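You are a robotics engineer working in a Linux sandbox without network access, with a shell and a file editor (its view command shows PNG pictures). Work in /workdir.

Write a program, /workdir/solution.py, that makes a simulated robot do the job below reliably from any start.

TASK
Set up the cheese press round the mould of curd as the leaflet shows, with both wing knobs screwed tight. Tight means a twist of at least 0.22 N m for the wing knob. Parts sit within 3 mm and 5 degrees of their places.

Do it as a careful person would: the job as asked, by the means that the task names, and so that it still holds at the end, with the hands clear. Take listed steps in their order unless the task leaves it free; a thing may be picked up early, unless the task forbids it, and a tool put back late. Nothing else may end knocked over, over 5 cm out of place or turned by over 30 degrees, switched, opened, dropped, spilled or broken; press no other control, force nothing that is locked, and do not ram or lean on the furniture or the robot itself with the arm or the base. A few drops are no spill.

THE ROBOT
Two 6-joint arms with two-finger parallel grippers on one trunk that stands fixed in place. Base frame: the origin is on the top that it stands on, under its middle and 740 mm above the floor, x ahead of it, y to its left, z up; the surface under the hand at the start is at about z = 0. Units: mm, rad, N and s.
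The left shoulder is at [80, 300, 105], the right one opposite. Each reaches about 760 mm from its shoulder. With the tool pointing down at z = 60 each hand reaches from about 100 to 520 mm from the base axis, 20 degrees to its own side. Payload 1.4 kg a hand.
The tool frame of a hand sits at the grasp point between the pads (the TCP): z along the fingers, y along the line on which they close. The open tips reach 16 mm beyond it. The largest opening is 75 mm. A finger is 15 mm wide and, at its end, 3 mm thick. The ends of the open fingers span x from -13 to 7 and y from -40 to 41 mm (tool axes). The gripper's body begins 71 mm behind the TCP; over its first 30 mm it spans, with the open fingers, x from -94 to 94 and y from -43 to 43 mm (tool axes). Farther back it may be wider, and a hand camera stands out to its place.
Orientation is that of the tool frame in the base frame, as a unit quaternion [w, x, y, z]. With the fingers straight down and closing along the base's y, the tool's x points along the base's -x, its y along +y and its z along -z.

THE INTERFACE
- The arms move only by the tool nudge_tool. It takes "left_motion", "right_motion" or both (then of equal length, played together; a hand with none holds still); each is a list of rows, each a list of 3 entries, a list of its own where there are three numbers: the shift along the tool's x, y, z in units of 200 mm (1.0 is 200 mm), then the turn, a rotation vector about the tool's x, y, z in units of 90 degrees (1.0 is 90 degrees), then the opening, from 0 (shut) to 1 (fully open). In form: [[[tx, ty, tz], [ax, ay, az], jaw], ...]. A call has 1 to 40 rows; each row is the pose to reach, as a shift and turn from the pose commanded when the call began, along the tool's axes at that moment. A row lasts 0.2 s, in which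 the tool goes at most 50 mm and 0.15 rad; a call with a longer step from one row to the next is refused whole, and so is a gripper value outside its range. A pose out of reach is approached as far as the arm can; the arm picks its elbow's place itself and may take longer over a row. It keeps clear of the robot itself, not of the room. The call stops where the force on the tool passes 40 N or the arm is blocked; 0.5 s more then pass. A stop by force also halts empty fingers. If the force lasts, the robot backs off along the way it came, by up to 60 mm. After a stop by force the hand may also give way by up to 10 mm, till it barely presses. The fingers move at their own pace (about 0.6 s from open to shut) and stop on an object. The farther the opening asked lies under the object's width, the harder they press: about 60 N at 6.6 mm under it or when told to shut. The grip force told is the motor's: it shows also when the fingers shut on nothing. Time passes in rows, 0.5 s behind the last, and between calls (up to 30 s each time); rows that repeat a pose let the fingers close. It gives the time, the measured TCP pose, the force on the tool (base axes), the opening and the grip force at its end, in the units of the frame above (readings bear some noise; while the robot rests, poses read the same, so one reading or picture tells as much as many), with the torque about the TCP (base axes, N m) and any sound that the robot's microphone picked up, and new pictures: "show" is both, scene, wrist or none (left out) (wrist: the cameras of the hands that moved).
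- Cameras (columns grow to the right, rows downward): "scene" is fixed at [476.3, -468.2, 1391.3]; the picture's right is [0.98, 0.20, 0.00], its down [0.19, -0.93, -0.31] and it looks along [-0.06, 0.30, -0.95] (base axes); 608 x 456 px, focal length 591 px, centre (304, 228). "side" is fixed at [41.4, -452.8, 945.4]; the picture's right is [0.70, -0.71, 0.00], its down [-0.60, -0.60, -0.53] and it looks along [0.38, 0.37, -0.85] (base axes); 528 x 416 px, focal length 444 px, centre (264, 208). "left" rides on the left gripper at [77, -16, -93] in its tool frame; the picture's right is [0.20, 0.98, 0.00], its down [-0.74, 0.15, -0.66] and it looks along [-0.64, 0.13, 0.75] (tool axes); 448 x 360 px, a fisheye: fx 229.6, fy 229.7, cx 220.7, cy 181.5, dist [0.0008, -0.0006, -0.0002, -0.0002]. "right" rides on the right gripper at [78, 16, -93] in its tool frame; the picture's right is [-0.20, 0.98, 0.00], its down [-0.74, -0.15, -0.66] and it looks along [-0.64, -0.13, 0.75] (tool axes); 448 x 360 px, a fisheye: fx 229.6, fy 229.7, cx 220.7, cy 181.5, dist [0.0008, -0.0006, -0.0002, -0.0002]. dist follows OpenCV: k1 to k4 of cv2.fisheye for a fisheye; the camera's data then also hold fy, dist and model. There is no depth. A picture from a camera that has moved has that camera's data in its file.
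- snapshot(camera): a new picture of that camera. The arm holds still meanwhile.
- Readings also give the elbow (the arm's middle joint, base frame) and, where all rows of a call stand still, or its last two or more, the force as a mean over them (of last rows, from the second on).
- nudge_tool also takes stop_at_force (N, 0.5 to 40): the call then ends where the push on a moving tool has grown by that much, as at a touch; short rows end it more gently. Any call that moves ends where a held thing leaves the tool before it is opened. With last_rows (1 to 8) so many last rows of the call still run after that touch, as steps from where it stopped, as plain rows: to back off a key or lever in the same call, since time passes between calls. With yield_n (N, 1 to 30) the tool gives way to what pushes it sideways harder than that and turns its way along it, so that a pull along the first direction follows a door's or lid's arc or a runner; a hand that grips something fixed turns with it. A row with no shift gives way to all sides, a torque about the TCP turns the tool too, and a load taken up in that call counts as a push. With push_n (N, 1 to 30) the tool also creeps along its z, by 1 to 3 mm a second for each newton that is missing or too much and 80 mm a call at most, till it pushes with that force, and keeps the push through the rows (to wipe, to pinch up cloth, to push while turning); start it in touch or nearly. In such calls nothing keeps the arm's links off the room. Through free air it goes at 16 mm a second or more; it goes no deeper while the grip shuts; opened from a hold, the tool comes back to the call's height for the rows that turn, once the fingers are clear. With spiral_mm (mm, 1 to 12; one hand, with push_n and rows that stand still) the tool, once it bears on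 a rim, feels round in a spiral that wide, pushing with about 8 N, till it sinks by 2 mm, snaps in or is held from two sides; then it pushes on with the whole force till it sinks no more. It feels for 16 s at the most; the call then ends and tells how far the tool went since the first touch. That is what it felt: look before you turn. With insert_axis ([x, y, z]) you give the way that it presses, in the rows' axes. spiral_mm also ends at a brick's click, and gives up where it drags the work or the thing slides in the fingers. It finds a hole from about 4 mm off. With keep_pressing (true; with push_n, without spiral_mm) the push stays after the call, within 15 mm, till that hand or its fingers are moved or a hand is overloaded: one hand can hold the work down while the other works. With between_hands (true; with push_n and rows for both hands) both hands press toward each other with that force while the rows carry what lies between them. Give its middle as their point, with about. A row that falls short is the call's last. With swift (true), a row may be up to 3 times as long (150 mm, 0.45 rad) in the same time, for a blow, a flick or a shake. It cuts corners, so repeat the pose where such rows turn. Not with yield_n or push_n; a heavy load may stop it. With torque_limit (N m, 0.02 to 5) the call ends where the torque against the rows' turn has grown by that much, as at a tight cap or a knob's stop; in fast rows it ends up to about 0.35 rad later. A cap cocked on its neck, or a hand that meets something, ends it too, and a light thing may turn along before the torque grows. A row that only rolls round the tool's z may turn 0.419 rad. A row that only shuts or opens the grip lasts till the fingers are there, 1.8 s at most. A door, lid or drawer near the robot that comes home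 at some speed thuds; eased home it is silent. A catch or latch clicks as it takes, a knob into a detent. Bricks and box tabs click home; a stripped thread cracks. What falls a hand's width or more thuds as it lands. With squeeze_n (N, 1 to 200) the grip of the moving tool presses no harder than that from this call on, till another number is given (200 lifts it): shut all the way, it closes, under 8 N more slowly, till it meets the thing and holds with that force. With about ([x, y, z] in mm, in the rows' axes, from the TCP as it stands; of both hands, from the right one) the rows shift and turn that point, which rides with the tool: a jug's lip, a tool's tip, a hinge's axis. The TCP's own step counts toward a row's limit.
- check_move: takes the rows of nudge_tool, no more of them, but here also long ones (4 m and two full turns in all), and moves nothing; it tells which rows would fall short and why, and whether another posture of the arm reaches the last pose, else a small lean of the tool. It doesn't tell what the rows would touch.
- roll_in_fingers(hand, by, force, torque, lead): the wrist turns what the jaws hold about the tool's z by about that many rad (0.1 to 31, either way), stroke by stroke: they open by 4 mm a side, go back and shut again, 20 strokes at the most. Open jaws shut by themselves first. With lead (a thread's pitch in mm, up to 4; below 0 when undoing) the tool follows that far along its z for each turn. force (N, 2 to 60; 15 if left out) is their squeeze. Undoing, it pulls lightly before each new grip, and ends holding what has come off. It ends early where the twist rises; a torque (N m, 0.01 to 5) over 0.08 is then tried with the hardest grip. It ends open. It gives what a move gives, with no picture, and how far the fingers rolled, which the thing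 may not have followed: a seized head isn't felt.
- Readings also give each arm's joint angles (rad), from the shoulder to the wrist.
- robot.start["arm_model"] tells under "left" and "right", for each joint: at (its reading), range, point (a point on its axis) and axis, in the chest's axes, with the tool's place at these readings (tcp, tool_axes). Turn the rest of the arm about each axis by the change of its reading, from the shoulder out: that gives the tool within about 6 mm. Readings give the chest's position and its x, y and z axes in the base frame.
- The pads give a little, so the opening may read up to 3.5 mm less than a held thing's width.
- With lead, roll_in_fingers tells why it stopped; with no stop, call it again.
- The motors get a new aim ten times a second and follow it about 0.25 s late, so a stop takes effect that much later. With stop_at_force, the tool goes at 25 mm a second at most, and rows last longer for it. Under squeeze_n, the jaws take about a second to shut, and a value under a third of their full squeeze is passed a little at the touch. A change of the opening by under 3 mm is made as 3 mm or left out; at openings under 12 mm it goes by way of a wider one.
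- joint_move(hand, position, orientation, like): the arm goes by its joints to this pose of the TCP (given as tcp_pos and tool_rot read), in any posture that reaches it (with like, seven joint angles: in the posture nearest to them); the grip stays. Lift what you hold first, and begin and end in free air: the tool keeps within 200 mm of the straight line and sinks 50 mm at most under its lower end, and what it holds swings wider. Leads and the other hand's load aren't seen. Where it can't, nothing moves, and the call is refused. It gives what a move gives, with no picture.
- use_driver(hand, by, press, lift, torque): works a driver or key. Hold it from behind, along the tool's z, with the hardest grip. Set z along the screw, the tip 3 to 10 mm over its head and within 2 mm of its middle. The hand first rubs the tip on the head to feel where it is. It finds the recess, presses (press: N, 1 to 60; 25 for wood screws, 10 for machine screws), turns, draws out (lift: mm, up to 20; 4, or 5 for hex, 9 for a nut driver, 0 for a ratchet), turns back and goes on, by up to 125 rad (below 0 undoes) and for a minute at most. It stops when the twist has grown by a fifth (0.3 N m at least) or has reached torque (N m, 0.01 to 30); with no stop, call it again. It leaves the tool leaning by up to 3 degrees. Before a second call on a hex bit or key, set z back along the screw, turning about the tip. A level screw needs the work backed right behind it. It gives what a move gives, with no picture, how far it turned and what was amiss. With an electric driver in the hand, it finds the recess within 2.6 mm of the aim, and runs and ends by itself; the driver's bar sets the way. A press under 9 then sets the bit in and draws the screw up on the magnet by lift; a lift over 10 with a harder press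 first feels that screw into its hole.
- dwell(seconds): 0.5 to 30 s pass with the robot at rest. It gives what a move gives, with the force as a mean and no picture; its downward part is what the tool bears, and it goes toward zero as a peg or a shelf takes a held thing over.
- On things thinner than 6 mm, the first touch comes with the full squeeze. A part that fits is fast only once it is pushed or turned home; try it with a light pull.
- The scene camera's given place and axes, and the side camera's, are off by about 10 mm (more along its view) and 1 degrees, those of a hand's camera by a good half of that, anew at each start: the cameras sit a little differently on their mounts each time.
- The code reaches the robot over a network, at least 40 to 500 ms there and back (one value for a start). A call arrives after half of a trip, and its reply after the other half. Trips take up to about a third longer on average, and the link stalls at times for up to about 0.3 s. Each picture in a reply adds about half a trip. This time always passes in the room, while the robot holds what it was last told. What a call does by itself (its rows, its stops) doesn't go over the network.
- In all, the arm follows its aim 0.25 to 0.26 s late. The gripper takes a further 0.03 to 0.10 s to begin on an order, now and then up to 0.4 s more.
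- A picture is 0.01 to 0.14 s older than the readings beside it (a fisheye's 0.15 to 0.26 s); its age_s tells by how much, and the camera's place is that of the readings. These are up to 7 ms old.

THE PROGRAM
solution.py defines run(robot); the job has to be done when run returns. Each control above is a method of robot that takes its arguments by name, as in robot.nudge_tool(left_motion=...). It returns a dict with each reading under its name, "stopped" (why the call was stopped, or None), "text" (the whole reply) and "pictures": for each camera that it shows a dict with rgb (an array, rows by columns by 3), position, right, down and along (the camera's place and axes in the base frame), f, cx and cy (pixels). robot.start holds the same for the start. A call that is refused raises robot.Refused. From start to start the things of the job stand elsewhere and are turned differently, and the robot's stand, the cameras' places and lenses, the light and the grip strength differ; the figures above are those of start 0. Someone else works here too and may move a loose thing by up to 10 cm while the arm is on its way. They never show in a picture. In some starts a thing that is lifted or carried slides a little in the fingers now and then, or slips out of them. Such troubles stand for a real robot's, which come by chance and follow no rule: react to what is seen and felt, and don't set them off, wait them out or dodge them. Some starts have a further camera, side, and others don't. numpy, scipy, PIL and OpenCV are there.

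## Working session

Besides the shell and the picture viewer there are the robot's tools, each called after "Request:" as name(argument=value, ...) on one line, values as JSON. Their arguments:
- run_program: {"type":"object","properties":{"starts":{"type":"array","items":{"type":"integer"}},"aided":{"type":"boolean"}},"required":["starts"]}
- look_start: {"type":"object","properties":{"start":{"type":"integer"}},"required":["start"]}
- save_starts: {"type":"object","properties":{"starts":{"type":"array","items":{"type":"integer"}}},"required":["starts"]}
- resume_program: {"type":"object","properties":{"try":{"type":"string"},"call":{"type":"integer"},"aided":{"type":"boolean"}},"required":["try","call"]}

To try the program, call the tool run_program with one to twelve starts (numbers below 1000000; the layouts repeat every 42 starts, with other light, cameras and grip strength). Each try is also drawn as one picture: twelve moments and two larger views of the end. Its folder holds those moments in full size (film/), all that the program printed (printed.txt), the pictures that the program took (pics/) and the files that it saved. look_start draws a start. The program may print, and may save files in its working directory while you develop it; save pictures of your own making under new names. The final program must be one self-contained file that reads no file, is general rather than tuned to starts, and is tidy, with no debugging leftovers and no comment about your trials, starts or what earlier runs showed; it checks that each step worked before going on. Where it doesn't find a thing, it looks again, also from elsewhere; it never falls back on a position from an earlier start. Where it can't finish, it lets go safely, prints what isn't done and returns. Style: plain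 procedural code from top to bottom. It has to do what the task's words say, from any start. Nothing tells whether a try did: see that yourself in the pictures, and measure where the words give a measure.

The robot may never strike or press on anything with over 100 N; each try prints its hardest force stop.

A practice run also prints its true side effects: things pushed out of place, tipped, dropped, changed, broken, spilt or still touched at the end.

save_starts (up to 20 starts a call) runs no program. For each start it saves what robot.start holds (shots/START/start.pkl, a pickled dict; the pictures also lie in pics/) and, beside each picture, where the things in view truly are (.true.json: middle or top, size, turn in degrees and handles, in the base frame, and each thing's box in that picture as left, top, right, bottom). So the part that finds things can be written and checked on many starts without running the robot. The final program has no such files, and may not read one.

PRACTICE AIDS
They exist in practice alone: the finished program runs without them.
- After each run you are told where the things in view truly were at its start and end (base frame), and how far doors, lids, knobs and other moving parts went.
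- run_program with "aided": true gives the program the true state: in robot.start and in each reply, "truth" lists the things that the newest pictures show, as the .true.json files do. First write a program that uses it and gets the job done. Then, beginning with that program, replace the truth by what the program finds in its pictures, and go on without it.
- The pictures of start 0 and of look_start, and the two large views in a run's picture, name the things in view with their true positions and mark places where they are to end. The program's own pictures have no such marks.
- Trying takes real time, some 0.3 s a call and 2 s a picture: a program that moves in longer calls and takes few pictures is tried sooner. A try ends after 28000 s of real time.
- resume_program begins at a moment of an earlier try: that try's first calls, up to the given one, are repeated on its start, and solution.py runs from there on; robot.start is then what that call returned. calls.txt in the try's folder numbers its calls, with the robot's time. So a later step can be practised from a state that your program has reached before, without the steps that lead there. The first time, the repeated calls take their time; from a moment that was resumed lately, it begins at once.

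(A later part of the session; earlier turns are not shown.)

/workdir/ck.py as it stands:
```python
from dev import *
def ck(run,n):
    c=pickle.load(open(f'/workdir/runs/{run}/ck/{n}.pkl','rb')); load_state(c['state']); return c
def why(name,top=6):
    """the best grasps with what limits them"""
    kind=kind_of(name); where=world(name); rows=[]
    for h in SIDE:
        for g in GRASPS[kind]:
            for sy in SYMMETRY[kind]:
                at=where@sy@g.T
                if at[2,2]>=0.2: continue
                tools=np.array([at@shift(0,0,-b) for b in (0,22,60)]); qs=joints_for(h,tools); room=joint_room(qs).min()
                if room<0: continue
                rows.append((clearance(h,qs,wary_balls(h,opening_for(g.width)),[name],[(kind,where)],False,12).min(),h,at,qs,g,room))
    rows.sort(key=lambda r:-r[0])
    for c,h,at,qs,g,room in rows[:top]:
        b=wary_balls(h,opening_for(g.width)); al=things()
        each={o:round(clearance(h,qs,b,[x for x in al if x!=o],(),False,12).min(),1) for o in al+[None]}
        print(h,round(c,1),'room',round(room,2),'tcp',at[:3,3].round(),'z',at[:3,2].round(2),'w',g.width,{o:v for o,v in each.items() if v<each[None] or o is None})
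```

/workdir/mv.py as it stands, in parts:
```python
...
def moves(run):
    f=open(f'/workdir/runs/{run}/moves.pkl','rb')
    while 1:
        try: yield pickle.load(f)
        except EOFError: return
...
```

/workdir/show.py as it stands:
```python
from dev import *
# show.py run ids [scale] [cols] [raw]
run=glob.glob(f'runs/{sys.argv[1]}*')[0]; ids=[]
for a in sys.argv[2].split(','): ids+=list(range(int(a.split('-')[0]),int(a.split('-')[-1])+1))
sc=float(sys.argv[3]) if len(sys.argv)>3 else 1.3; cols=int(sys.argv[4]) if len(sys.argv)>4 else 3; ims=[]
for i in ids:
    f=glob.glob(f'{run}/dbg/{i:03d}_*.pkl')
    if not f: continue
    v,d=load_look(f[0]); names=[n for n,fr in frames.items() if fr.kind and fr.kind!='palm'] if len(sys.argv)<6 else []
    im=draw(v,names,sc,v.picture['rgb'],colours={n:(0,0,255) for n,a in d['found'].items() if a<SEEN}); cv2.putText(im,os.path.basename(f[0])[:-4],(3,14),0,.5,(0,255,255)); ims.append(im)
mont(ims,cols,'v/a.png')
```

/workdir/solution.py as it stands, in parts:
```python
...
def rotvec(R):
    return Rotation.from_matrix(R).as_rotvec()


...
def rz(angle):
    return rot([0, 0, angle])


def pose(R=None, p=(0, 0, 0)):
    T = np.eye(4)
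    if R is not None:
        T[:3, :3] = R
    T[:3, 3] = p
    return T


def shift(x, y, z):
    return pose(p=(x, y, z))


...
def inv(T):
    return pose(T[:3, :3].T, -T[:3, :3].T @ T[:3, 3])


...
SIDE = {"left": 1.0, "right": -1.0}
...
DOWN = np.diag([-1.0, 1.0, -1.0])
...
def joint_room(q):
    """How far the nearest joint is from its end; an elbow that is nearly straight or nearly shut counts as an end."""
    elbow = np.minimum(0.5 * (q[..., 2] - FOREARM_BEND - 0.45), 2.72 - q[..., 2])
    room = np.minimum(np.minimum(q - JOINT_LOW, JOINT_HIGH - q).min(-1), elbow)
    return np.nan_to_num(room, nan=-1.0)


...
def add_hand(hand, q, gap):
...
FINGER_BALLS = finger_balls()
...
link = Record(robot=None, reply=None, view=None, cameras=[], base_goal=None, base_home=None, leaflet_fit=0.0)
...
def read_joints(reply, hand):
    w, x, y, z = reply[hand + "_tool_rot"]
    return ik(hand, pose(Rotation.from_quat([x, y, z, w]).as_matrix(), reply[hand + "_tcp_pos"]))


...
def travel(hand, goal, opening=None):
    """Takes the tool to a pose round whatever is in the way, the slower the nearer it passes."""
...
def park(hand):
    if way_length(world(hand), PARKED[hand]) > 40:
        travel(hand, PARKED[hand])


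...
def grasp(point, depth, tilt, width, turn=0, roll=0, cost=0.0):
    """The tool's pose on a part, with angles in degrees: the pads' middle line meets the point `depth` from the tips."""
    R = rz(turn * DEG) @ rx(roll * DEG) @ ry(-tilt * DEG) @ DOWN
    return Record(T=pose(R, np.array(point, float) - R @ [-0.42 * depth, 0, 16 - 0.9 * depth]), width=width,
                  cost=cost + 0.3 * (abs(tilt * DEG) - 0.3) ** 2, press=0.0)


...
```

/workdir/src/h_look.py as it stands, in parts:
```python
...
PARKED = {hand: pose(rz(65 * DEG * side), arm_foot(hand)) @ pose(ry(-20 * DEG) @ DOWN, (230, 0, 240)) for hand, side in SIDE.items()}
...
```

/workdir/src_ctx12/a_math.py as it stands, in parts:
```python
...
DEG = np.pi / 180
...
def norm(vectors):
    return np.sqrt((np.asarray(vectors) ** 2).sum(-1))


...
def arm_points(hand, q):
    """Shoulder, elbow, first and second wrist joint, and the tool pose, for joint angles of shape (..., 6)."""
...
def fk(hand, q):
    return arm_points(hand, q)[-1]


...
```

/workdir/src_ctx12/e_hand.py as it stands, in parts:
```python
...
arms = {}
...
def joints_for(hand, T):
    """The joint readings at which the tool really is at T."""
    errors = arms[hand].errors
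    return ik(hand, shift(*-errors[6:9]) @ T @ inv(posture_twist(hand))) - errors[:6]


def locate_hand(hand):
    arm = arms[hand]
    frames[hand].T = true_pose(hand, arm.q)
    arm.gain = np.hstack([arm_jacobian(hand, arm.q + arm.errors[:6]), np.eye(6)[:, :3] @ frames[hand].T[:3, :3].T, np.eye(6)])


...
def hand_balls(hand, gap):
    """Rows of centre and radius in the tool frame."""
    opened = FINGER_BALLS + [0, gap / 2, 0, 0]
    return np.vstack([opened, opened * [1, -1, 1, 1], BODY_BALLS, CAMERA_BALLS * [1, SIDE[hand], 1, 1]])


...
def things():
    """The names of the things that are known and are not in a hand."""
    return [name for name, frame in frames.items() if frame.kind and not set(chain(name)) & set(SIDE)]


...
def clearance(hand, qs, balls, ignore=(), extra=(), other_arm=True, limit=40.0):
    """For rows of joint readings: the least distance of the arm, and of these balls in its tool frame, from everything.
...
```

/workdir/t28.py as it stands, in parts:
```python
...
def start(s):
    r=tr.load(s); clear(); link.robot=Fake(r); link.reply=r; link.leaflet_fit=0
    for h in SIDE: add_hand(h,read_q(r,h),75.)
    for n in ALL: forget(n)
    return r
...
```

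View /workdir/v/a.png

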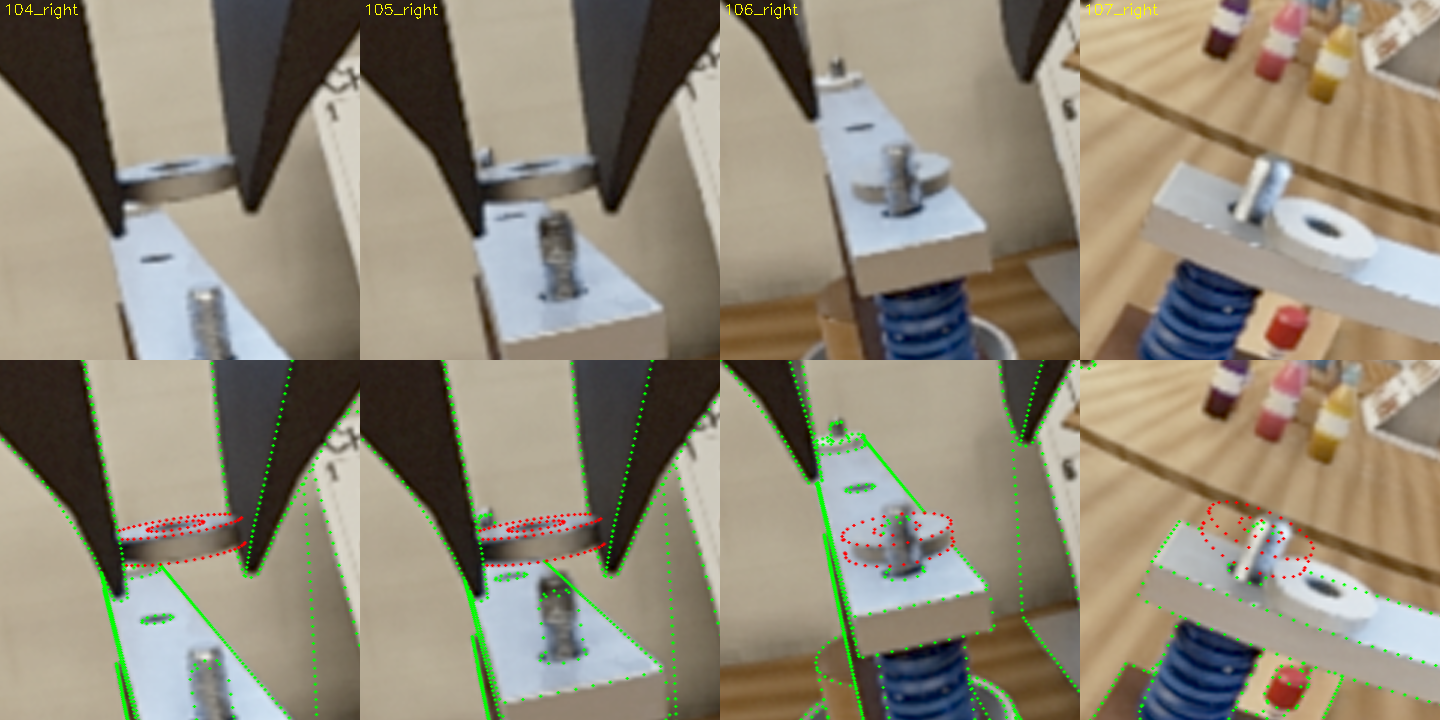

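```bash
cd /workdir; W=200 ./lg 051_start90 '= fit follower' | grep -v -e 'search' -e ' look ' | head -75 | cut -c1-200
```

```text
[124 ===== fit follower checkpoint 124 cpu 39 wall 321 MB 322
[124 shove follower left 6.2 11.7 [-1. 0. 0.] [[ 0. -0.34 -0.94]
 85.95 -149.79 19.19]]
[141 plan follower left cost 2.9 tilt 42 [-8.39 0. 32.29] None
[150 closed follower 40 [-0.08 -0. -0.03]
[151 SHORT clock: 296.7
left_tcp_pos: -159.9, 55.9]
left_tool_rot: 0.935, 0.022, -0.352]
left_contact_force: -0.3, -2.1]
left_torque: -0.02, -0.03]
left_finger_gap:
left_grip_force:
left_joint [1.587, 0.737, 0, 1.141, 1.192, 0.853, -1.48]
left_elbow: 103.1, 301.1]
left out of reach, approached as far as the arm can: row 3 (row 3: the arm would meet the other arm; short by 4 mm and 0 rad)
right_tcp_pos: -474.2, 234.9]
right_tool_rot: 0.552, 0.82, -0.079]
right_contact_force: 0.3, -0.4]
right_torque: -0.02, 0
[151 SETBACK the left arm fell short 
[156 LAG [-32.27 -33.07 51.65 -59.77 43.01 88.71] clock: 300.5 left_tcp_pos: [-24, -159.8, 57] left_tool_rot: [0.015, 0.935, 0.022, -0.352] left_contact_force: [-0.5, -0.7, -2.5] left_torque: [-0.04, 
[156 SHORT clock: 300.5
left_tcp_pos: -159.8, 57]
left_tool_rot: 0.935, 0.022, -0.352]
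left_contact_force: -0.7, -2.5]
left_torque: -0.01, 0.01]
left_finger_gap:
left_grip_force:
left_joint [1.588, 0.735, 0, 1.14, 1.196, 0.853, -1.48]
left_elbow: 103.1, 301.1]
left out of reach, approached as far as the arm can: row 1 (row 1: the arm would meet the other arm; short by 34 mm and 0.07 rad)
right_tcp_pos: -474.2, 234.9]
right_tool_rot: 0.552, 0.82, -0.079]
right_contact_force: 0.8, -0.2]
right_torque: -0.01, 0]
[156 SETBACK the left arm fell short 
[161 LAG [-32.33 -35.33 51.86 -59.97 42.99 88.64] clock: 304.3 left_tcp_pos: [-24.4, -159.6, 58.4] left_tool_rot: [0.015, 0.935, 0.022, -0.352] left_contact_force: [0.4, -0.1, -1.7] left_torque: [-0.0
[161 SHORT clock: 304.3
left_tcp_pos: -159.6, 58.4]
left_tool_rot: 0.935, 0.022, -0.352]
left_contact_force: -0.1, -1.7]
left_torque: -0.05, -0.02]
left_finger_gap:
left_grip_force:
left_joint [1.588, 0.735, 0, 1.134, 1.201, 0.853, -1.48]
left_elbow: 103.1, 301.1]
left out of reach, approached as far as the arm can: row 1 (row 1: the arm would meet the other arm; short by 17 mm and 0.052 rad)
right_tcp_pos: -474.2, 234.9]
right_tool_rot: 0.552, 0.82, -0.079]
right_contact_force: 0, -0.5]
right_torque: -0.01, -0
[161 SETBACK the left arm fell short 
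[166 LAG [-32.35 -35.48 52.09 -60.16 42.99 88.62] clock: 308.1 left_tcp_pos: [-24.5, -159.7, 59.3] left_tool_rot: [0.015, 0.935, 0.022, -0.352] left_contact_force: [0.4, 0.9, -1.6] left_torque: [-0.04
[166 SHORT clock: 308.1
left_tcp_pos: -159.7, 59.3]
left_tool_rot: 0.935, 0.022, -0.352]
left_contact_force: 0.9, -1.6]
left_torque: 0.03, -0.02]
left_finger_gap:
left_grip_force:
left_joint [1.588, 0.733, 0, 1.133, 1.203, 0.853, -1.48]
left_elbow: 103.1, 301.1]
left out of reach, approached as far as the arm can: row 1 (row 1: the arm would meet the other arm; short by 22 mm and 0.052 rad)
right_tcp_pos: -474.1, 234.9]
right_tool_rot: 0.552, 0.82, -0.079]
right_contact_force: -0.7, 0]
right_torque: 0.01, 0.03]
[166 SETBACK the left arm fell short 
[171 LAG [-32.34 -32.86 51.97 -59.96 42.96 88.53] clock: 311.9 left_tcp_pos: [-24.4, -160.1, 60.1] left_tool_rot: [0.017, 0.935, 0.022, -0.352] left_contact_force: [0.9, 0.5, -1.7] left_torque: [-0.04
[171 SHORT clock: 311.9
left_tcp_pos: -160.1, 60.1]
left_tool_rot: 0.935, 0.022, -0.352]
left_contact_force: 0.5, -1.7]
left_torque: -0.03, 0.01]
left_finger_gap:
```

```bash
cd /workdir; W=200 ./lg 051_start90 '= fit spring 2' | head -32; cat src/f_motion.py
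```

```text
[463 ===== fit spring 2 checkpoint 463 cpu 75 wall 980 MB 322
[463 plan spring 2 left cost 2.44 tilt 28 [-7.05 0. 30.2 ] None
[465 look 168 left 9 {'spring 2': 0.86, 'pin': 0.26}
[467 look 169 left 9 {'spring 2': 0.84, 'pin': 0.16}
[474 closed spring 2 20.7 [ 0.45 -0.83 2.06]
[476 look 170 left 10 {'spring 2': 0.78}
[476 place spring 2 cost 1.01 drop 0
[478 look 171 left 8 {'spring 2': 0.71}
[480 look 172 left 8 {'base': 0.6, 'spring 2': 0.68}
[483 lined up 1 9.3 [[2.8, 7.2, 12.4]]
[483 belief - truth [-3. 0. 2.]
[484 look 173 left 8 {'base': 0.6, 'spring 2': 0.72}
[487 lined up 1 8.2 [[2.5, 8, 11.3]]
[487 belief - truth [-1. 1. -0.]
[488 look 174 left 8 {'base': 0.61, 'spring 2': 0.69}
[491 lined up 1 8.6 [[3.8, 6.7, 10.5]]
[491 belief - truth [ 2. -1. 1.]
[492 look 175 left 8 {'base': 0.61, 'spring 2': 0.69}
[495 lined up 1 8.1 [[3.1, 7.2, 10]]
[495 belief - truth [-1. 0. 0.]
[499 sunk [[4.3, 7.3, 2.4]] [2.5, -0.3, 1.8]
[500 sunk [[1.2, 9.6, 2.2]] [1.3, -0.8, 1.4]
[501 sunk [[2.7, 7.7, 2.3]] [2, -0.7, 1.3]
[502 sunk [[0.9, 7.9, 2]] [0.4, 0.1, -0.2]
[503 sunk [[0.8, 3.1, 1.7]] [-1.1, 0.8, -0.7]
[505 look 176 left 8 {'spring 2': 0.74}
[508 look 177 right 10 {'base': 0.61, 'spring 2': 0.8}
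[509 look 178 left 8 {'base': 0.59, 'spring 2': 0.7}
[512 lined up 2 8.6 [[3.1, 7.8, 11.3]]
[512 belief - truth [-1. 1. -1.]
[513 look 179 right 10 {'base': 0.63, 'spring 2': 0.8}
[514 look 180 left 8 {'base': 0.6, 'spring 2': 0.7}


# ---------------------------------------------------------------- moving the arms
# The joints are soft and have friction, so each command leads its aim by the friction in the way that the joint is to
# go, by the give under the load and the wanted push, and by a learnt remainder.

STIFFNESS = np.array([80.0, 80, 80, 10, 10, 10]) * 1000
FRICTION = np.array([0.41, 0.34, 0.41, 0.92, 0.67, 0.78]) * DEG
link = Record(robot=None, reply=None, view=None, cameras=[], base_goal=None, base_home=None, leaflet_fit=0.0)


class Setback(Exception):
    """A step did not work and may be tried again."""


def read_joints(reply, hand):
    w, x, y, z = reply[hand + "_tool_rot"]
    return ik(hand, pose(Rotation.from_quat([x, y, z, w]).as_matrix(), reply[hand + "_tcp_pos"]))


def take_readings(reply):
    link.reply = reply
    for hand in SIDE:
        hand_moved(hand, read_joints(reply, hand))
        set_gap(hand, reply[hand + "_finger_gap"])


def give(hand, q, force, point, torque=(0, 0, 0)):
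    """How far the joints' commands must lead for this force and torque (room's axes, N and N mm) at a point of the tool."""
    R = true_pose(hand, q)[:3, :3]
    force = R.T @ force
    return arm_jacobian(hand, q + arms[hand].errors[:6]).T @ np.r_[force, np.cross(point, force) + R.T @ torque] / STIFFNESS


def friction_lead(hand, q, lean):
    """The lead that overcomes the joints' friction, which grows with the arm's own weight on them, and their sag."""
    _, elbow, knuckle, _, T = arm_points(hand, q + 1e-4 * np.eye(7, 6))
    lift = 2.1 * elbow[:, 2] + 4.0 * knuckle[:, 2] + 93 * T[:, 2, 2]
    drag = (lift[:6] - lift[6]) / 1e-4 / STIFFNESS
    return lean * (FRICTION + np.abs(drag)) + 0.24 * drag


def load_give(hand, q):
    arm = arms[hand]
    if arm.held is None:
        return 0.0
    return give(hand, q, arm.weight * UP, apply(frames[arm.held].T, MODELS[frames[arm.held].kind].middle))


def send(hand, commands, jaws, **options):
    """Plays joint commands as rows; ends with a setback if the robot stops them."""
    arm, rows, last = arms[hand], [], arms[hand].command
    for command, jaw in zip(commands, np.broadcast_to(jaws, len(commands))):
        command = np.clip(command, JOINT_LOW + [0, 0, FOREARM_BEND + 0.1, 0, 0, 0] + 0.01, JOINT_HIGH - 0.01)
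        step = inv(fk(hand, last)) @ fk(hand, command)
        n = int(max(norm(step[:3, 3]) / 45, norm(rotvec(step[:3, :3])) / 0.135)) + 1
        rows += [(last + (command - last) * (k + 1) / n, float(jaw)) for k in range(n)]
        last = command
    for first in range(0, len(rows), 40):
        part, back = rows[first:first + 40], inv(fk(hand, arm.command))
        steps = [back @ fk(hand, command) for command, _ in part]
        motion = [[(step[:3, 3] / 200).tolist(), (rotvec(step[:3, :3]) / (np.pi / 2)).tolist(), jaw] for step, (_, jaw) in zip(steps, part)]
        was = arm.q, arm.command  #D
        try:
            take_readings(link.robot.nudge_tool(**{hand + "_motion": motion}, **options))
        except link.robot.Refused as why:
            raise Setback(f"the robot refuses a move: {why}") from why
        dev_move(hand, was, part)  #D
        arm.command, arm.jaw = part[-1]
        if link.reply["stopped"]:
            arm.command = arm.q
            raise Setback(link.reply["stopped"])
        if "short" in link.reply["text"]:
            note("SHORT", link.reply["text"][:600])  #D
            arm.command = arm.q
            raise Setback(f"the {hand} arm fell short")


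def drive(hand, qs, leads=0.0, jaws=None, learn=True, **options):
    """Takes the joints through these readings, one a row; `leads` are further leads of the commands, for a push."""
    arm, commands, lean = arms[hand], [], np.zeros(6)
    if np.isnan(qs).any():
        raise Setback(f"the {hand} arm can't reach that far")
    for before, q in zip([arm.q, *qs], qs):
        lean = np.clip(lean + (q - before) / (0.2 * DEG), -1, 1)
        commands.append(q + arm.bias + friction_lead(hand, q, lean) + load_give(hand, q))
    send(hand, np.array(commands) + leads, arm.jaw if jaws is None else jaws, **options)
    if learn and np.abs(qs[-1] - arm.q).max() < 3 * DEG:
        arm.bias = np.clip(arm.bias + 0.45 * (qs[-1] - arm.q) * (np.abs(lean) > 0.9), -1.5 * DEG, 1.5 * DEG)


def eased(length, step):
    """Fractions of a way, one a row, that start and end gently."""
    places, at = [], 0.0
    while at < length - 0.05 * step or not places:
        at += min(step, 0.45 * step + 0.8 * at, 0.2 * step + 0.45 * (length - at))
        places.append(min(at / max(length, 1e-6), 1))
    return np.array(places[:-1] + [1.0])


def way_length(A, B):
    return max(norm(A[:3, 3] - B[:3, 3]), 280 * norm(rotvec(A[:3, :3].T @ B[:3, :3])))


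def straight(hand, A, B, step):
    qs = joints_for(hand, np.array([blend(A, B, t) for t in eased(way_length(A, B), step)]))
    if joint_room(qs).min() < -0.02:
        raise Setback(f"the {hand} arm can't reach that far")
    return qs


def glide(hand, T, step=12.0, **options):
    """Moves the tool in a straight line, `step` mm a row."""
    drive(hand, straight(hand, world(hand), T, step), **options)


def settle(hand, T, within, points=np.zeros((1, 3)), tries=3):
    """Corrects the tool till these points of it are as near to their places as asked, and returns how near they are."""
    for attempt in range(tries + 1):
        off = norm((apply(world(hand), points) - apply(T, points)) * [1, 1, 0.4]).max()
        if off < within or attempt == tries:
            return off
        q = straight(hand, T, T, 1)[-1]
        drive(hand, [(arms[hand].q + q) / 2, q])


def stand_off(hand, T, ways):
    """The first pose that the arm can reach of those so far back from T and so far up."""
    poses = np.array([shift(0, 0, up) @ T @ shift(0, 0, -back) for back, up in ways])
    return poses[np.minimum(joint_room(joints_for(hand, poses)), 0.04).argmax()]


def set_jaws(hand, opening, **options):
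    send(hand, [arms[hand].command] * 2, opening / 75, **options)


# ---------------------------------------------------------------- paths through free air
# Paths run in stances: the tool's bearing, distance and height from the arm's foot, and how far it has turned, apart from
# the bearing, since the path began.

STANCE_SCALE = np.array([400, 1, 1, 200, 200, 170])
RANDOM = np.random.default_rng(1)


def bearing_of(hand, T):
    return heading(T[:3, 3] - arm_foot(hand))


def stance_of(hand, T):
    p, now = T[:3, 3] - arm_foot(hand), world(hand)
    turn = rz(-heading(p)) @ T[:3, :3] @ now[:3, :3].T @ rz(bearing_of(hand, now))
    return np.array([heading(p), np.hypot(p[0], p[1]), p[2], *rotvec(turn)])


def path_ends(hand, goal):
    """The stances here and at the goal, with the turn between them taken the way round that the last joint can go."""
    short = np.array([stance_of(hand, world(hand)), stance_of(hand, goal)])
    long = short.copy()
    long[1, 3:] -= 2 * np.pi * unit(short[1, 3:])
    rolls = [joints_for(hand, stance_poses(hand, np.linspace(*ends, 30)))[:, 5] for ends in (short, long)]
    return long if np.abs(np.diff(rolls[0])).sum() > np.abs(np.diff(rolls[1])).sum() + 1 else short


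def stance_poses(hand, stances):
    (bearing, distance, height), now = stances.T[:3], world(hand)
    turn = Rotation.from_rotvec(bearing[:, None] * UP) * Rotation.from_rotvec(stances[:, 3:])
    T = np.tile(np.eye(4), (len(bearing), 1, 1))
    T[:, :3, :3] = turn.as_matrix() @ rz(-bearing_of(hand, now)) @ now[:3, :3]
    T[:, :3, 3] = arm_foot(hand) + np.column_stack([distance * np.cos(bearing), distance * np.sin(bearing), height])
    return T


def plan_path(hand, goal, balls, margin, rounds):
    """Grows two trees of stances, from here and from the goal, till they meet. Returns a path that keeps a margin from
    everything, as rows of stance and clearance, or None."""
    ends = path_ends(hand, goal) * STANCE_SCALE
    end_room = clearance(hand, joints_for(hand, stance_poses(hand, ends / STANCE_SCALE)), balls)
    floor = min(ends[:, 2].min() - 5, 130)
    sway = np.array([120, 110, 130, *((10, 25) if arms[hand].held in ("mould", "dish") else (40, 90)), 110])

    def free(points):
        qs = joints_for(hand, stance_poses(hand, points / STANCE_SCALE))
        away = norm(points[:, None] - ends)
        good = (joint_room(qs) > np.minimum(0.05, 0.001 * away.min(1) - 0.03)) & (points[:, 2] > floor)
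        if good.any():
            good[good] = clearance(hand, qs[good], balls, limit=margin + 1) > np.minimum(margin, (end_room - 2 + 0.12 * away[good]).min(1))
        return good

    def between(a, b):
        return a + (b - a) * np.linspace(0, 1, int(norm(b - a) / 12) + 2)[:, None]

    def shortened(path):
        for _ in range(40):
            i, j = np.sort(RANDOM.choice(len(path), 2, replace=False))
            leg = between(path[i], path[j])
            if norm(path[j] - path[i]) < 0.97 * norm(np.diff(path[i:j + 1], axis=0)).sum() and free(leg).all():
                path = np.vstack([path[:i], leg, path[j + 1:]])
        qs = joints_for(hand, stance_poses(hand, path / STANCE_SCALE))
        return np.column_stack([path / STANCE_SCALE, clearance(hand, qs, balls)])

    trees, tried = [[ends[:1]], [ends[1:]]], set()
    for _ in range(rounds):
        tips = [np.array([branch[-1] for branch in tree]) for tree in trees]
        gaps = norm(tips[0][:, None] - tips[1])
        pairs = [divmod(k, len(tips[1])) for k in np.argsort(gaps.ravel())[:len(tried) + 4].tolist()]
        for i, j in [pair for pair in pairs if pair not in tried][:4]:
            tried.add((i, j))
            bridge = between(tips[0][i], tips[1][j])
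            if free(bridge).all():
                return shortened(np.vstack([trees[0][i][:-1], bridge, trees[1][j][-2::-1]]))
        for tree, nodes, others in zip(trees, tips, tips[::-1]):
            aims = np.vstack([nodes[RANDOM.integers(len(nodes), size=16)], others[RANDOM.integers(len(others), size=8)]])
            aims += RANDOM.normal(size=aims.shape) * sway + [0, 0, 40, 0, 0, 0]
            aims[:, 3:5] = np.clip(aims[:, 3:5], ends[:, 3:5].min(0) - 2 * sway[3:5], ends[:, 3:5].max(0) + 2 * sway[3:5])
            roots = norm(aims[:, None] - nodes).argmin(1)
            shoots = nodes[roots, None] + unit(aims - nodes[roots])[:, None] * (12 * np.arange(1, 9)[:, None])
            lengths = free(shoots.reshape(-1, 6)).reshape(len(aims), -1).cumprod(1).sum(1)
            tree += [np.vstack([tree[root], shoot[:n]]) for root, shoot, n in zip(roots, shoots, lengths) if n]
    return None


def travel(hand, goal, opening=None):
    """Takes the tool to a pose round whatever is in the way, the slower the nearer it passes."""
    arm = arms[hand]
    balls = carried_balls(hand) if opening is None else np.vstack([carried_balls(hand), hand_balls(hand, opening)[:2 * len(FINGER_BALLS)]])
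    for margin, rounds in ((24, 40), (14, 40), (9, 120), (5, 250)):
        path = plan_path(hand, goal, balls, margin, rounds)
        if path is not None:
            break
    else:
        raise Setback(f"the {hand} arm finds no free way")
    poses = stance_poses(hand, path[:, :6])
    qs = joints_for(hand, poses)
    steps = np.maximum([way_length(A, B) for A, B in zip(poses, poses[1:])], 260 * np.abs(np.diff(qs, axis=0)).max(1))
    speed = np.clip(1.1 * minimum_filter1d(path[1:, 6], 5), 12, 28 if arm.held else 38)
    rows = np.r_[0, np.cumsum(steps / speed + 1e-6)]
    at = eased(rows[-1], 1.0) * rows[-1]
    qs = np.column_stack([np.interp(np.r_[at, at[-1]], rows, q) for q in qs.T])
    arm.bias = arm.bias * np.exp(-norm(qs[-1] - arm.q))
    drive(hand, qs, jaws=None if opening is None else opening / 75, learn=False)
```

```bash
cd /workdir; cat mv.py; ./py mv.py 051_start90 477-484; W=200 ./lg 051_start90 '= fit spring 2' | sed -n 33,80p | grep -v -e look -e belief;  ./py show.py 051_start90 171,172,177,179 1.2 2
```

```text
from dev import *
def moves(run):
    f=open(f'/workdir/runs/{run}/moves.pkl','rb')
    while 1:
        try: yield pickle.load(f)
        except EOFError: return
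if __name__=='__main__':
    a,b=map(int,sys.argv[2].split('-'))
    for m in moves(sys.argv[1]):
        if a<=m['call']<=b:
            h=m['hand']; A,B,C=fk(h,m['q0']),fk(h,m['q']),fk(h,m['rows'][-1])
            print(m['call'],h[0],len(m['rows']),'moved',(B-A)[:3,3].round(1),'turn',(rotvec(B[:3,:3]@A[:3,:3].T)/DEG).round(1),'cmd-q',((m['rows'][-1]-m['q'])/DEG).round(1),'F',m['force'],'T',m['torque'],m['stopped'] or '')
477 l 20 moved [ 197.6 -264.2  224.9] turn [-6.4 -5.9 10. ] cmd-q [ 3.6  2.2 -1.7 -0.4  4.7  1.8] F [-0.9, 2.1, -1.9] T [0.02, 0.03, -0.03] 
479 l 5 moved [  3.5  -4.1 -15.4] turn [0.8 0.7 0. ] cmd-q [ 3.6  0.9  0.9 -1.1  4.5  1.9] F [0.2, -0.9, 1.3] T [0.01, 0.04, -0.03] 
481 l 2 moved [-2.7  1.3  3.3] turn [-0.5 -0.7  0.2] cmd-q [ 3.5 -0.7  1.3 -1.5  4.5  1.7] F [1.4, 0.8, 1.3] T [0.01, 0.02, -0.03] 
482 l 2 moved [-0.1 -0.9 -2.9] turn [0.2 0.2 0. ] cmd-q [ 3.4  1.8  0.7 -0.7  4.4  1.6] F [0.0, -0.3, 1.6] T [0.03, 0.07, -0.03] 
483 l 2 moved [-0.3 -0.1  0.2] turn [ 0.  0. -0.] cmd-q [ 3.3  1.8 -1.2  1.3  4.3  1.6] F [-0.9, 0.4, -1.1] T [-0.01, -0.01, -0.04] 
[517 lined up 2 9 [[3.1, 7.9, 11.5]]
[522 lined up 2 8.9 [[2.9, 6.8, 10.5]]
[527 lined up 2 7.8 [[4.3, 6.2, 9.9]]
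[531 sunk [[2.9, 7.1, 2.3]] [1.7, -0.4, 3.2]
[532 sunk [[1.2, 9.4, 2.1]] [2.4, -0.2, 1.9]
[533 sunk [[0.4, 8.5, 2.2]] [0.7, -0.1, 1.8]
[534 sunk [[1.4, 8, 2.2]] [0.9, 0, 0.6]
[535 sunk [[-0.7, 6.2, 1.9]] [1, 0.8, 0]
[543 lined up 2 7.3 [[2.9, 6.2, 8.1]]
[548 lined up 2 6 [[3, 5.7, 7.4]]
[553 lined up 2 6.8 [[3.1, 5.9, 7.8]]
[558 lined up 2 7.1 [[3, 6.1, 7.8]]
[562 sunk [[3, 7.3, 2.3]] [1.5, -0.8, 2.7]
[563 sunk [[-0.9, 10.9, 1.9]] [1.3, -0.8, 2.6]
[564 sunk [[1.5, 7.1, 1.8]] [2.1, -0.1, 0]
[565 sunk [[-0.4, 9.3, 1.7]] [0.2, 0.5, -1]
[566 sunk [[0.3, 3.2, 2]] [1.6, -0.6, 1.6]
[574 lined up 2 8.3 [[2.8, 5.7, 9.4]]
[579 lined up 2 6.5 [[3.2, 5.8, 9.2]]
```

View /workdir/v/a.png

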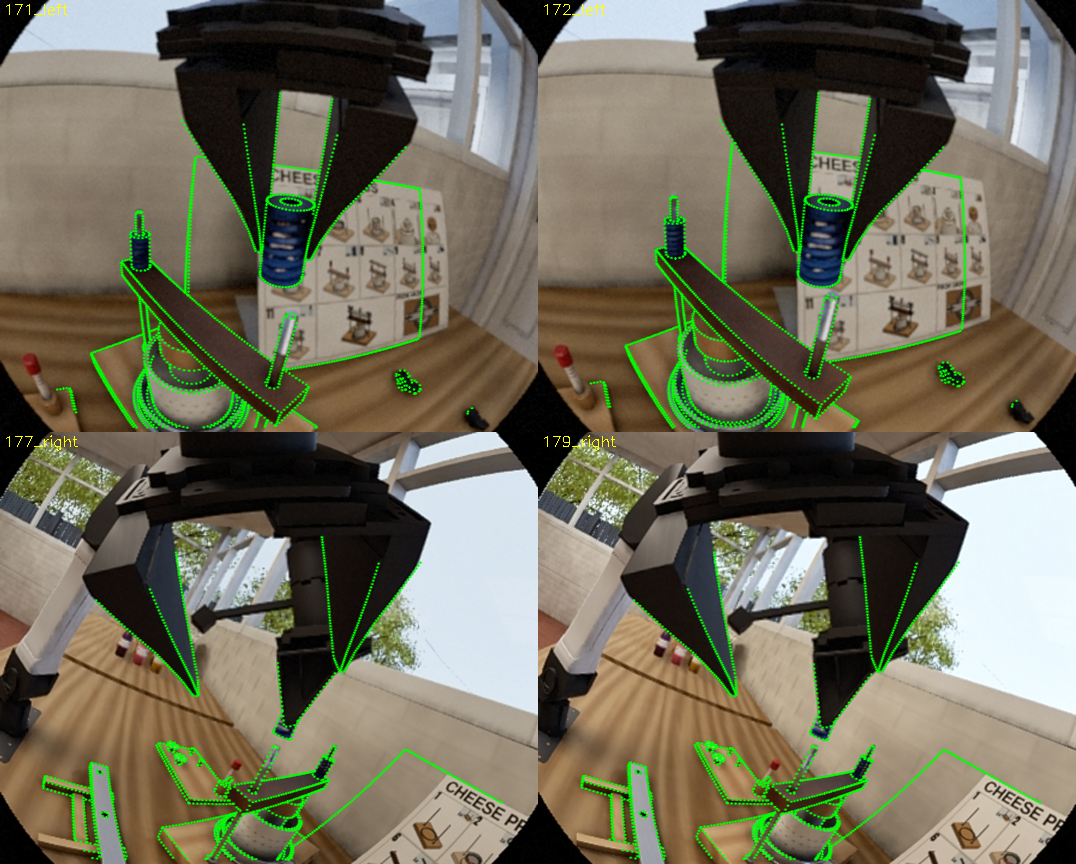

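```bash
cd /workdir; cat > t53.py <<'EOF'
from ck import *
from mv import moves
import collections
res=[]
for run in sorted(os.listdir('runs')):
    if not run.startswith(('051','050')) or run=='051_start90': continue
    ms=list(moves(run))
    for m in ms:
        if len(m['rows'])>=14 and len(m['rows'])<40 and not m['stopped'] and np.abs(m['rows'][-1]-m['rows'][-2]).max()<1e-6 and norm(m['rows'][-1]-m['rows'][0])>0.6:
            res.append((m['rows'][-1]-m['q']-m['load'])/DEG)
res=np.array(res); print(len(res))
for p in (50,90,99,99.9,100): print(p,np.percentile(np.abs(res),p,axis=0))
# other arm at the short event
ms=[m for m in moves('051_start90') if m['call']==151][0]
ck('051_start90',124)
arms['right'].q=joints_for('right',PARKED['right']); locate_hand('right')
print('right pts',[p.round() for p in arm_points('right',arms['right'].q)[:4]])
for q in (ms['q0'],ms['q'],ms['rows'][-1]):
    print(fk('left',q)[:3,3], clearance('left',q[None],hand_balls('left',40),things(),other_arm=True), clearance('left',q[None],hand_balls('left',40),things(),other_arm=False))
EOF
./py t53.py; W=200 ./lg 051_start90 '= fit follower' | grep -E "^\[[0-9]+ (SETB|plan|place|closed|shove|=====)" | head -24
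```

```text
1390
50 [0.4  0.93 1.   0.94 0.83 0.82]
90 [0.68 1.53 1.67 1.44 1.2  1.19]
99 [1.19 2.1  2.6  2.1  1.74 1.69]
99.9 [3.3  4.14 3.86 5.06 4.19 4.85]
100 [ 3.75  5.97  4.23  9.22  4.33 12.51]
right pts [array([  71., -317.,  105.]), array([  36., -263.,  361.]), array([ 158., -454.,  471.]), array([ 168., -470.,  400.])]
[ -24.4 -158.    39.1] [5.18] [8.33]
[ -23.9 -159.9   55.9] [1.93] [8.11]
[ -25.77 -162.08   93.71] [7.16] [7.16]
[124 ===== fit follower checkpoint 124 cpu 39 wall 321 MB 322
[124 shove follower left 6.2 11.7 [-1. 0. 0.] [[ 0. -0.34 -0.94]
[141 plan follower left cost 2.9 tilt 42 [-8.39 0. 32.29] None
[150 closed follower 40 [-0.08 -0. -0.03]
[151 SETBACK the left arm fell short 
[156 SETBACK the left arm fell short 
[161 SETBACK the left arm fell short 
[166 SETBACK the left arm fell short 
[171 SETBACK the left arm fell short 
[176 SETBACK the left arm fell short 
[195 plan follower left cost 1.06 tilt 35 [-7.8 0. 33.28] None
[206 closed follower 40 [-2.11 0.65 -0.78]
[208 place follower cost 0.54 drop 0
[245 placed follower seen [0.59] [-1.63 -0.46 79.37] high -0.5 lean 0.4
[245 ===== fit block checkpoint 245 cpu 54 wall 555 MB 322
[245 plan block right cost 4.13 tilt 20 [-6.17 0. 23.12] [[ 0. 0. 1.]
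[255 closed block 54.1 [ 0.63 -0.58 -0.88]
[256 SETBACK stopped in row 6 (right hand): the held thing left the tool; the commanded pose is now the measured one 
[268 plan block right cost 4.22 tilt 20 [-6.17 0. 23.12] [[ 0. 0. 1.]
[277 closed block 54.7 [0.87 0.48 1.27]
[286 plan block left cost 1.21 tilt 35 [-7.8 0. 21.28] None
[299 closed block 53.6 [ 0.04 0.04 -1.07]
[301 place block cost 0.51 drop 0
[339 placed block seen [0.69] [ -0.57 -2.37 116.56] high 0.6 lean 0.6
```

```bash
cd /workdir; cat build.py; ./build.py dev; cat >> solution.py <<'EOF'


def run(robot):
    link.robot, link.reply = robot, robot.start
    for hand in SIDE:
        add_hand(hand, read_joints(robot.start, hand), robot.start[hand + "_finger_gap"])
    for hand in SIDE:
        park(hand)
    def check(hand, T, jaw=0.0):
        back = inv(fk(hand, arms[hand].command))
        steps = [back @ shift(0, 0, 60) @ T @ shift(0, 0, -40), back @ T]
        motion = [[(s[:3, 3] / 200).tolist(), (rotvec(s[:3, :3]) / (np.pi / 2)).tolist(), jaw] for s in steps]
        return robot.check_move(**{hand + "_motion": motion})["text"]
    first = True
    for hand in ("right", "left"):
        travel(hand, pose(rz(0.6 if hand == "right" else -1.0) @ DOWN, (230, -180, 150)), 0)
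        for y in (-246, -215, -195, -185):
            for x in (125, 115, 108, 100, 92, 84, 70):
                tips = np.array([shift(x, y, 5) @ grasp((0, 0, 0), 1, tilt, 0, turn, roll).T for tilt in (-20, 0, 20, 35, 48) for turn in range(0, 360, 30) for roll in (0, -20, 20)])
                qs = joints_for(hand, tips)
                ok = joint_room(qs) > 0.05
                if not ok.any(): print(hand, x, y, "none"); continue
                balls = hand_balls(hand, 0)
                body = clearance(hand, qs[ok], balls[2 * len(FINGER_BALLS):], other_arm=False)
                full = clearance(hand, qs[ok], balls, other_arm=False)
                k = (np.minimum(body, 12) + 0.3 * full).argmax()
                text = check(hand, tips[ok][k])
                print(hand, x, y, "body", round(body[k]), "full", round(full[k]), tips[ok][k][:3, 2].round(2), text[:150].replace("\n", " "))
        park(hand)
EOF
```

```text
#!/usr/bin/env python3
import sys,glob,re
mode=sys.argv[1] if len(sys.argv)>1 else 'dev'
text=''
for f in sorted(glob.glob('/workdir/src/[a-z]_*.py')):
    if mode=='final' and f.endswith('_dev.py'): continue
    text+=open(f).read()
if mode=='final': text=''.join(l for l in text.splitlines(True) if not l.rstrip().endswith('#D'))
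else: text='import os\nos.environ["OMP_NUM_THREADS"]=os.environ["OPENBLAS_NUM_THREADS"]="1"\n'+text
compile(text,'solution.py','exec')
open('/workdir/solution.py','w').write(text); print(mode,text.count('\n'),'lines')
dev 2996 lines
```

Request:
run_program(starts=[1], aided=true)

```text
start 1: the program crashed; ended at 23 s after 32 calls; force stops 0; side effects: none; picture: runs/052_start1/film.png
truly, at the start (base frame, mm): cheese press base middle [440.0, 155.0, 112.0], turned -79.0 degrees; whey dish middle [182.0, 472.0, 11.0], turned -174.0 degrees; curd mould middle [297.0, -74.0, 36.0], turned 173.0 degrees; follower disc middle [432.0, -120.0, 23.0], turned -71.0 degrees; pusher block middle [401.0, -226.0, 13.0], turned 113.0 degrees; wooden pressing bar middle [145.0, 129.0, 10.0], turned 91.0 degrees; gauge pin middle [478.0, 335.0, 53.0], turned -90.0 degrees; press spring middle [479.0, 596.0, 19.0], turned 38.0 degrees; press spring middle [349.0, 419.0, 19.0], turned 107.0 degrees; metal cross bar middle [266.0, 135.0, 19.0], turned -98.0 degrees; nylon washer middle [422.0, 485.0, 23.0], turned -90.0 degrees; nylon washer middle [422.0, 435.0, 23.0], turned -90.0 degrees; wing knob middle [163.0, -69.0, 10.0], turned -114.0 degrees; wing knob middle [271.0, -200.0, 10.0], turned 179.0 degrees; leaflet middle [626.0, -243.0, 133.0], turned -91.0 degrees; peg board middle [450.0, 410.0, 18.0], turned -90.0 degrees
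truly, at the end (base frame, mm): cheese press base middle [440.0, 155.0, 112.0], turned -79.0 degrees; whey dish middle [182.0, 472.0, 11.0], turned -174.0 degrees; curd mould middle [297.0, -74.0, 36.0], turned 173.0 degrees; follower disc middle [432.0, -120.0, 23.0], turned -71.0 degrees; pusher block middle [401.0, -226.0, 13.0], turned 113.0 degrees; wooden pressing bar middle [145.0, 129.0, 10.0], turned 91.0 degrees; gauge pin middle [478.0, 335.0, 53.0], turned -90.0 degrees; press spring middle [479.0, 596.0, 19.0], turned 38.0 degrees; press spring middle [349.0, 419.0, 19.0], turned 107.0 degrees; metal cross bar middle [266.0, 135.0, 19.0], turned -98.0 degrees; nylon washer middle [422.0, 485.0, 23.0], turned -90.0 degrees; nylon washer middle [422.0, 435.0, 23.0], turned -90.0 degrees; wing knob middle [163.0, -69.0, 10.0], turned -114.0 degrees; wing knob middle [271.0, -200.0, 10.0], turned 179.0 degrees; peg board middle [450.0, 410.0, 18.0], turned -90.0 degrees; bar rest middle [233.0, 139.0, 7.0], turned -98.0 degrees
ld fall short: row 1 (row 1: joint 4 at its end (1 is at the shoulder); short by 40.0 mm and 0.471 rad; another posture of the arm reach
right 92 -195 body 14 full -11 [-0.46 -0.11 -0.88] right hand would fall short: row 1 (row 1: joint 4 at its end (1 is at the shoulder); short by 43.0 mm and 0.471 rad; another posture of the arm reach
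right 84 -195 body 19 full -14 [ 0.   -0.34 -0.94] right hand would fall short: row 1, 2 (row 1: joint 4 at its end (1 is at the shoulder); short by 27.0 mm and 0.122 rad; no clear posture reaches the 
right 70 -195 body 16 full -14 [ 0.   -0.34 -0.94] right hand would fall short: row 1, 2 (row 1: joint 4 at its end (1 is at the shoulder); short by 32.0 mm and 0.14 rad; no clear posture reaches the l
right 125 -185 body 19 full 4 [ 0.  0. -1.] every row is in reach
right 115 -185 body 13 full 4 [ 0.  0. -1.] every row is in reach
right 108 -185 body 22 full 2 [-0.17 -0.3  -0.94] right hand would fall short: row 1 (row 1: joint 4 at its end (1 is at the shoulder); short by 24.0 mm and 0.244 rad; another posture of the arm reach
right 100 -185 body 25 full -3 [-0.64  0.04 -0.77] right hand would fall short: row 1 (row 1: joint 4 at its end (1 is at the shoulder); short by 33.0 mm and 0.681 rad; another posture of the arm reach
right 92 -185 body 25 full -6 [ 0.   -0.34 -0.94] right hand would fall short: row 1 (row 1: joint 4 at its end (1 is at the shoulder); short by 19.0 mm and 0.087 rad; another posture of the arm reach
right 84 -185 body 25 full -6 [ 0.   -0.34 -0.94] right hand would fall short: row 1 (row 1: joint 4 at its end (1 is at the shoulder); short by 25.0 mm and 0.122 rad; another posture of the arm reach
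right 70 -185 body 25 full -6 [ 0.   -0.34 -0.94] right hand would fall short: row 1 (row 1: joint 4 at its end (1 is at the shoulder); short by 32.0 mm and 0.14 rad; another posture of the arm reache
Traceback (most recent call last):
  File "solution.py", line 3012, in run
    travel(hand, pose(rz(0.6 if hand == "right" else -1.0) @ DOWN, (230, -180, 150)), 0)
    ~~~~~~^^^^^^^^^^^^^^^^^^^^^^^^^^^^^^^^^^^^^^^^^^^^^^^^^^^^^^^^^^^^^^^^^^^^^^^^^^^^^^
  File "solution.py", line 1083, in travel
    raise Setback(f"the {hand} arm finds no free way")
<run_path>.Setback: the left arm finds no free way
```

```bash
cd /workdir; cut -c1-190 runs/052_start1/printed.txt | sed 's/right hand would fall short//; s/(1 is at the shoulder)//' | head -22; grep -h -o "(row [0-9]*: the arm would meet[^;]*" runs/*/log.txt | sed 's/row [0-9]*//' | sort | uniq -c; grep -l "would meet" runs/*/log.txt
```

```text
right 125 -246 body 24 full 2 [-0.34 -0.32 -0.88] : row 1 (row 1: joint 4 at its end ; short by 34.0 mm and 0.279 rad; another posture of the
right 115 -246 body 15 full -1 [-0.34 -0.32 -0.88] : row 1 (row 1: joint 4 at its end ; short by 41.0 mm and 0.297 rad; another posture of th
right 108 -246 body 9 full -6 [-0.34 -0.32 -0.88] : row 1 (row 1: joint 4 at its end ; short by 44.0 mm and 0.297 rad; another posture of the
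right 100 -246 body 2 full -10 [-0.34 -0.32 -0.88] : row 1, 2 (row 1: joint 4 at its end ; short by 48.0 mm and 0.297 rad; no clear posture r
right 92 -246 body 1 full -13 [-0.14 -0.45 -0.88] : row 1, 2 (row 1: joint 4 at its end ; short by 45.0 mm and 0.157 rad; no clear posture re
right 84 -246 body 0 full -20 [-0.14 -0.45 -0.88] : row 1, 2 (row 1: joint 4 at its end ; short by 49.0 mm and 0.175 rad; no clear posture re
right 70 -246 body -8 full -27 [-0.14 -0.45 -0.88] : row 1, 2 (row 1: joint 4 at its end ; short by 60.0 mm and 0.192 rad; no clear posture r
right 125 -215 body 19 full 4 [-0.3  -0.17 -0.94] : row 1 (row 1: joint 4 at its end ; short by 17.0 mm and 0.279 rad; another posture of the
right 115 -215 body 14 full 4 [ 0.   -0.34 -0.94] : row 1 (row 1: joint 4 at its end ; short by 12.0 mm and 0.07 rad; another posture of the 
right 108 -215 body 28 full 2 [-0.34 -0.32 -0.88] : row 1 (row 1: joint 4 at its end ; short by 40.0 mm and 0.297 rad; another posture of the
right 100 -215 body 21 full -5 [-0.34 -0.32 -0.88] : row 1, 2 (row 1: joint 4 at its end ; short by 44.0 mm and 0.297 rad; another posture of
right 92 -215 body 13 full -12 [-0.34 -0.32 -0.88] : row 1, 2 (row 1: joint 4 at its end ; short by 47.0 mm and 0.297 rad; no clear posture r
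right 84 -215 body 11 full -17 [-0.34 -0.32 -0.88] : row 1, 2 (row 1: joint 4 at its end ; short by 52.0 mm and 0.314 rad; no clear posture r
right 70 -215 body 8 full -27 [-0.14 -0.45 -0.88] : row 1, 2 (row 1: joint 4 at its end ; short by 55.0 mm and 0.175 rad; no clear posture re
right 125 -195 body 31 full 4 [-0.17 -0.3  -0.94] : row 1 (row 1: joint 4 at its end ; short by 19.0 mm and 0.227 rad; another posture of the
right 115 -195 body 19 full 4 [ 0.   -0.34 -0.94] : row 1 (row 1: joint 4 at its end ; short by 9.0 mm and 0.052 rad; another posture of the 
right 108 -195 body 22 full 2 [-0.17 -0.3  -0.94] : row 1 (row 1: joint 4 at its end ; short by 27.0 mm and 0.279 rad; another posture of the
right 100 -195 body 19 full -5 [-0.46 -0.11 -0.88] : row 1 (row 1: joint 4 at its end ; short by 40.0 mm and 0.471 rad; another posture of th
right 92 -195 body 14 full -11 [-0.46 -0.11 -0.88] : row 1 (row 1: joint 4 at its end ; short by 43.0 mm and 0.471 rad; another posture of th
right 84 -195 body 19 full -14 [ 0.   -0.34 -0.94] : row 1, 2 (row 1: joint 4 at its end ; short by 27.0 mm and 0.122 rad; no clear posture r
right 70 -195 body 16 full -14 [ 0.   -0.34 -0.94] : row 1, 2 (row 1: joint 4 at its end ; short by 32.0 mm and 0.14 rad; no clear posture re
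right 125 -185 body 19 full 4 [ 0.  0. -1.] every row is in reach
      6 (: the arm would meet the other arm
      6 (: the arm would meet the robot's body
runs/039_start19/log.txt
runs/049_start5/log.txt
runs/051_start90/log.txt
```

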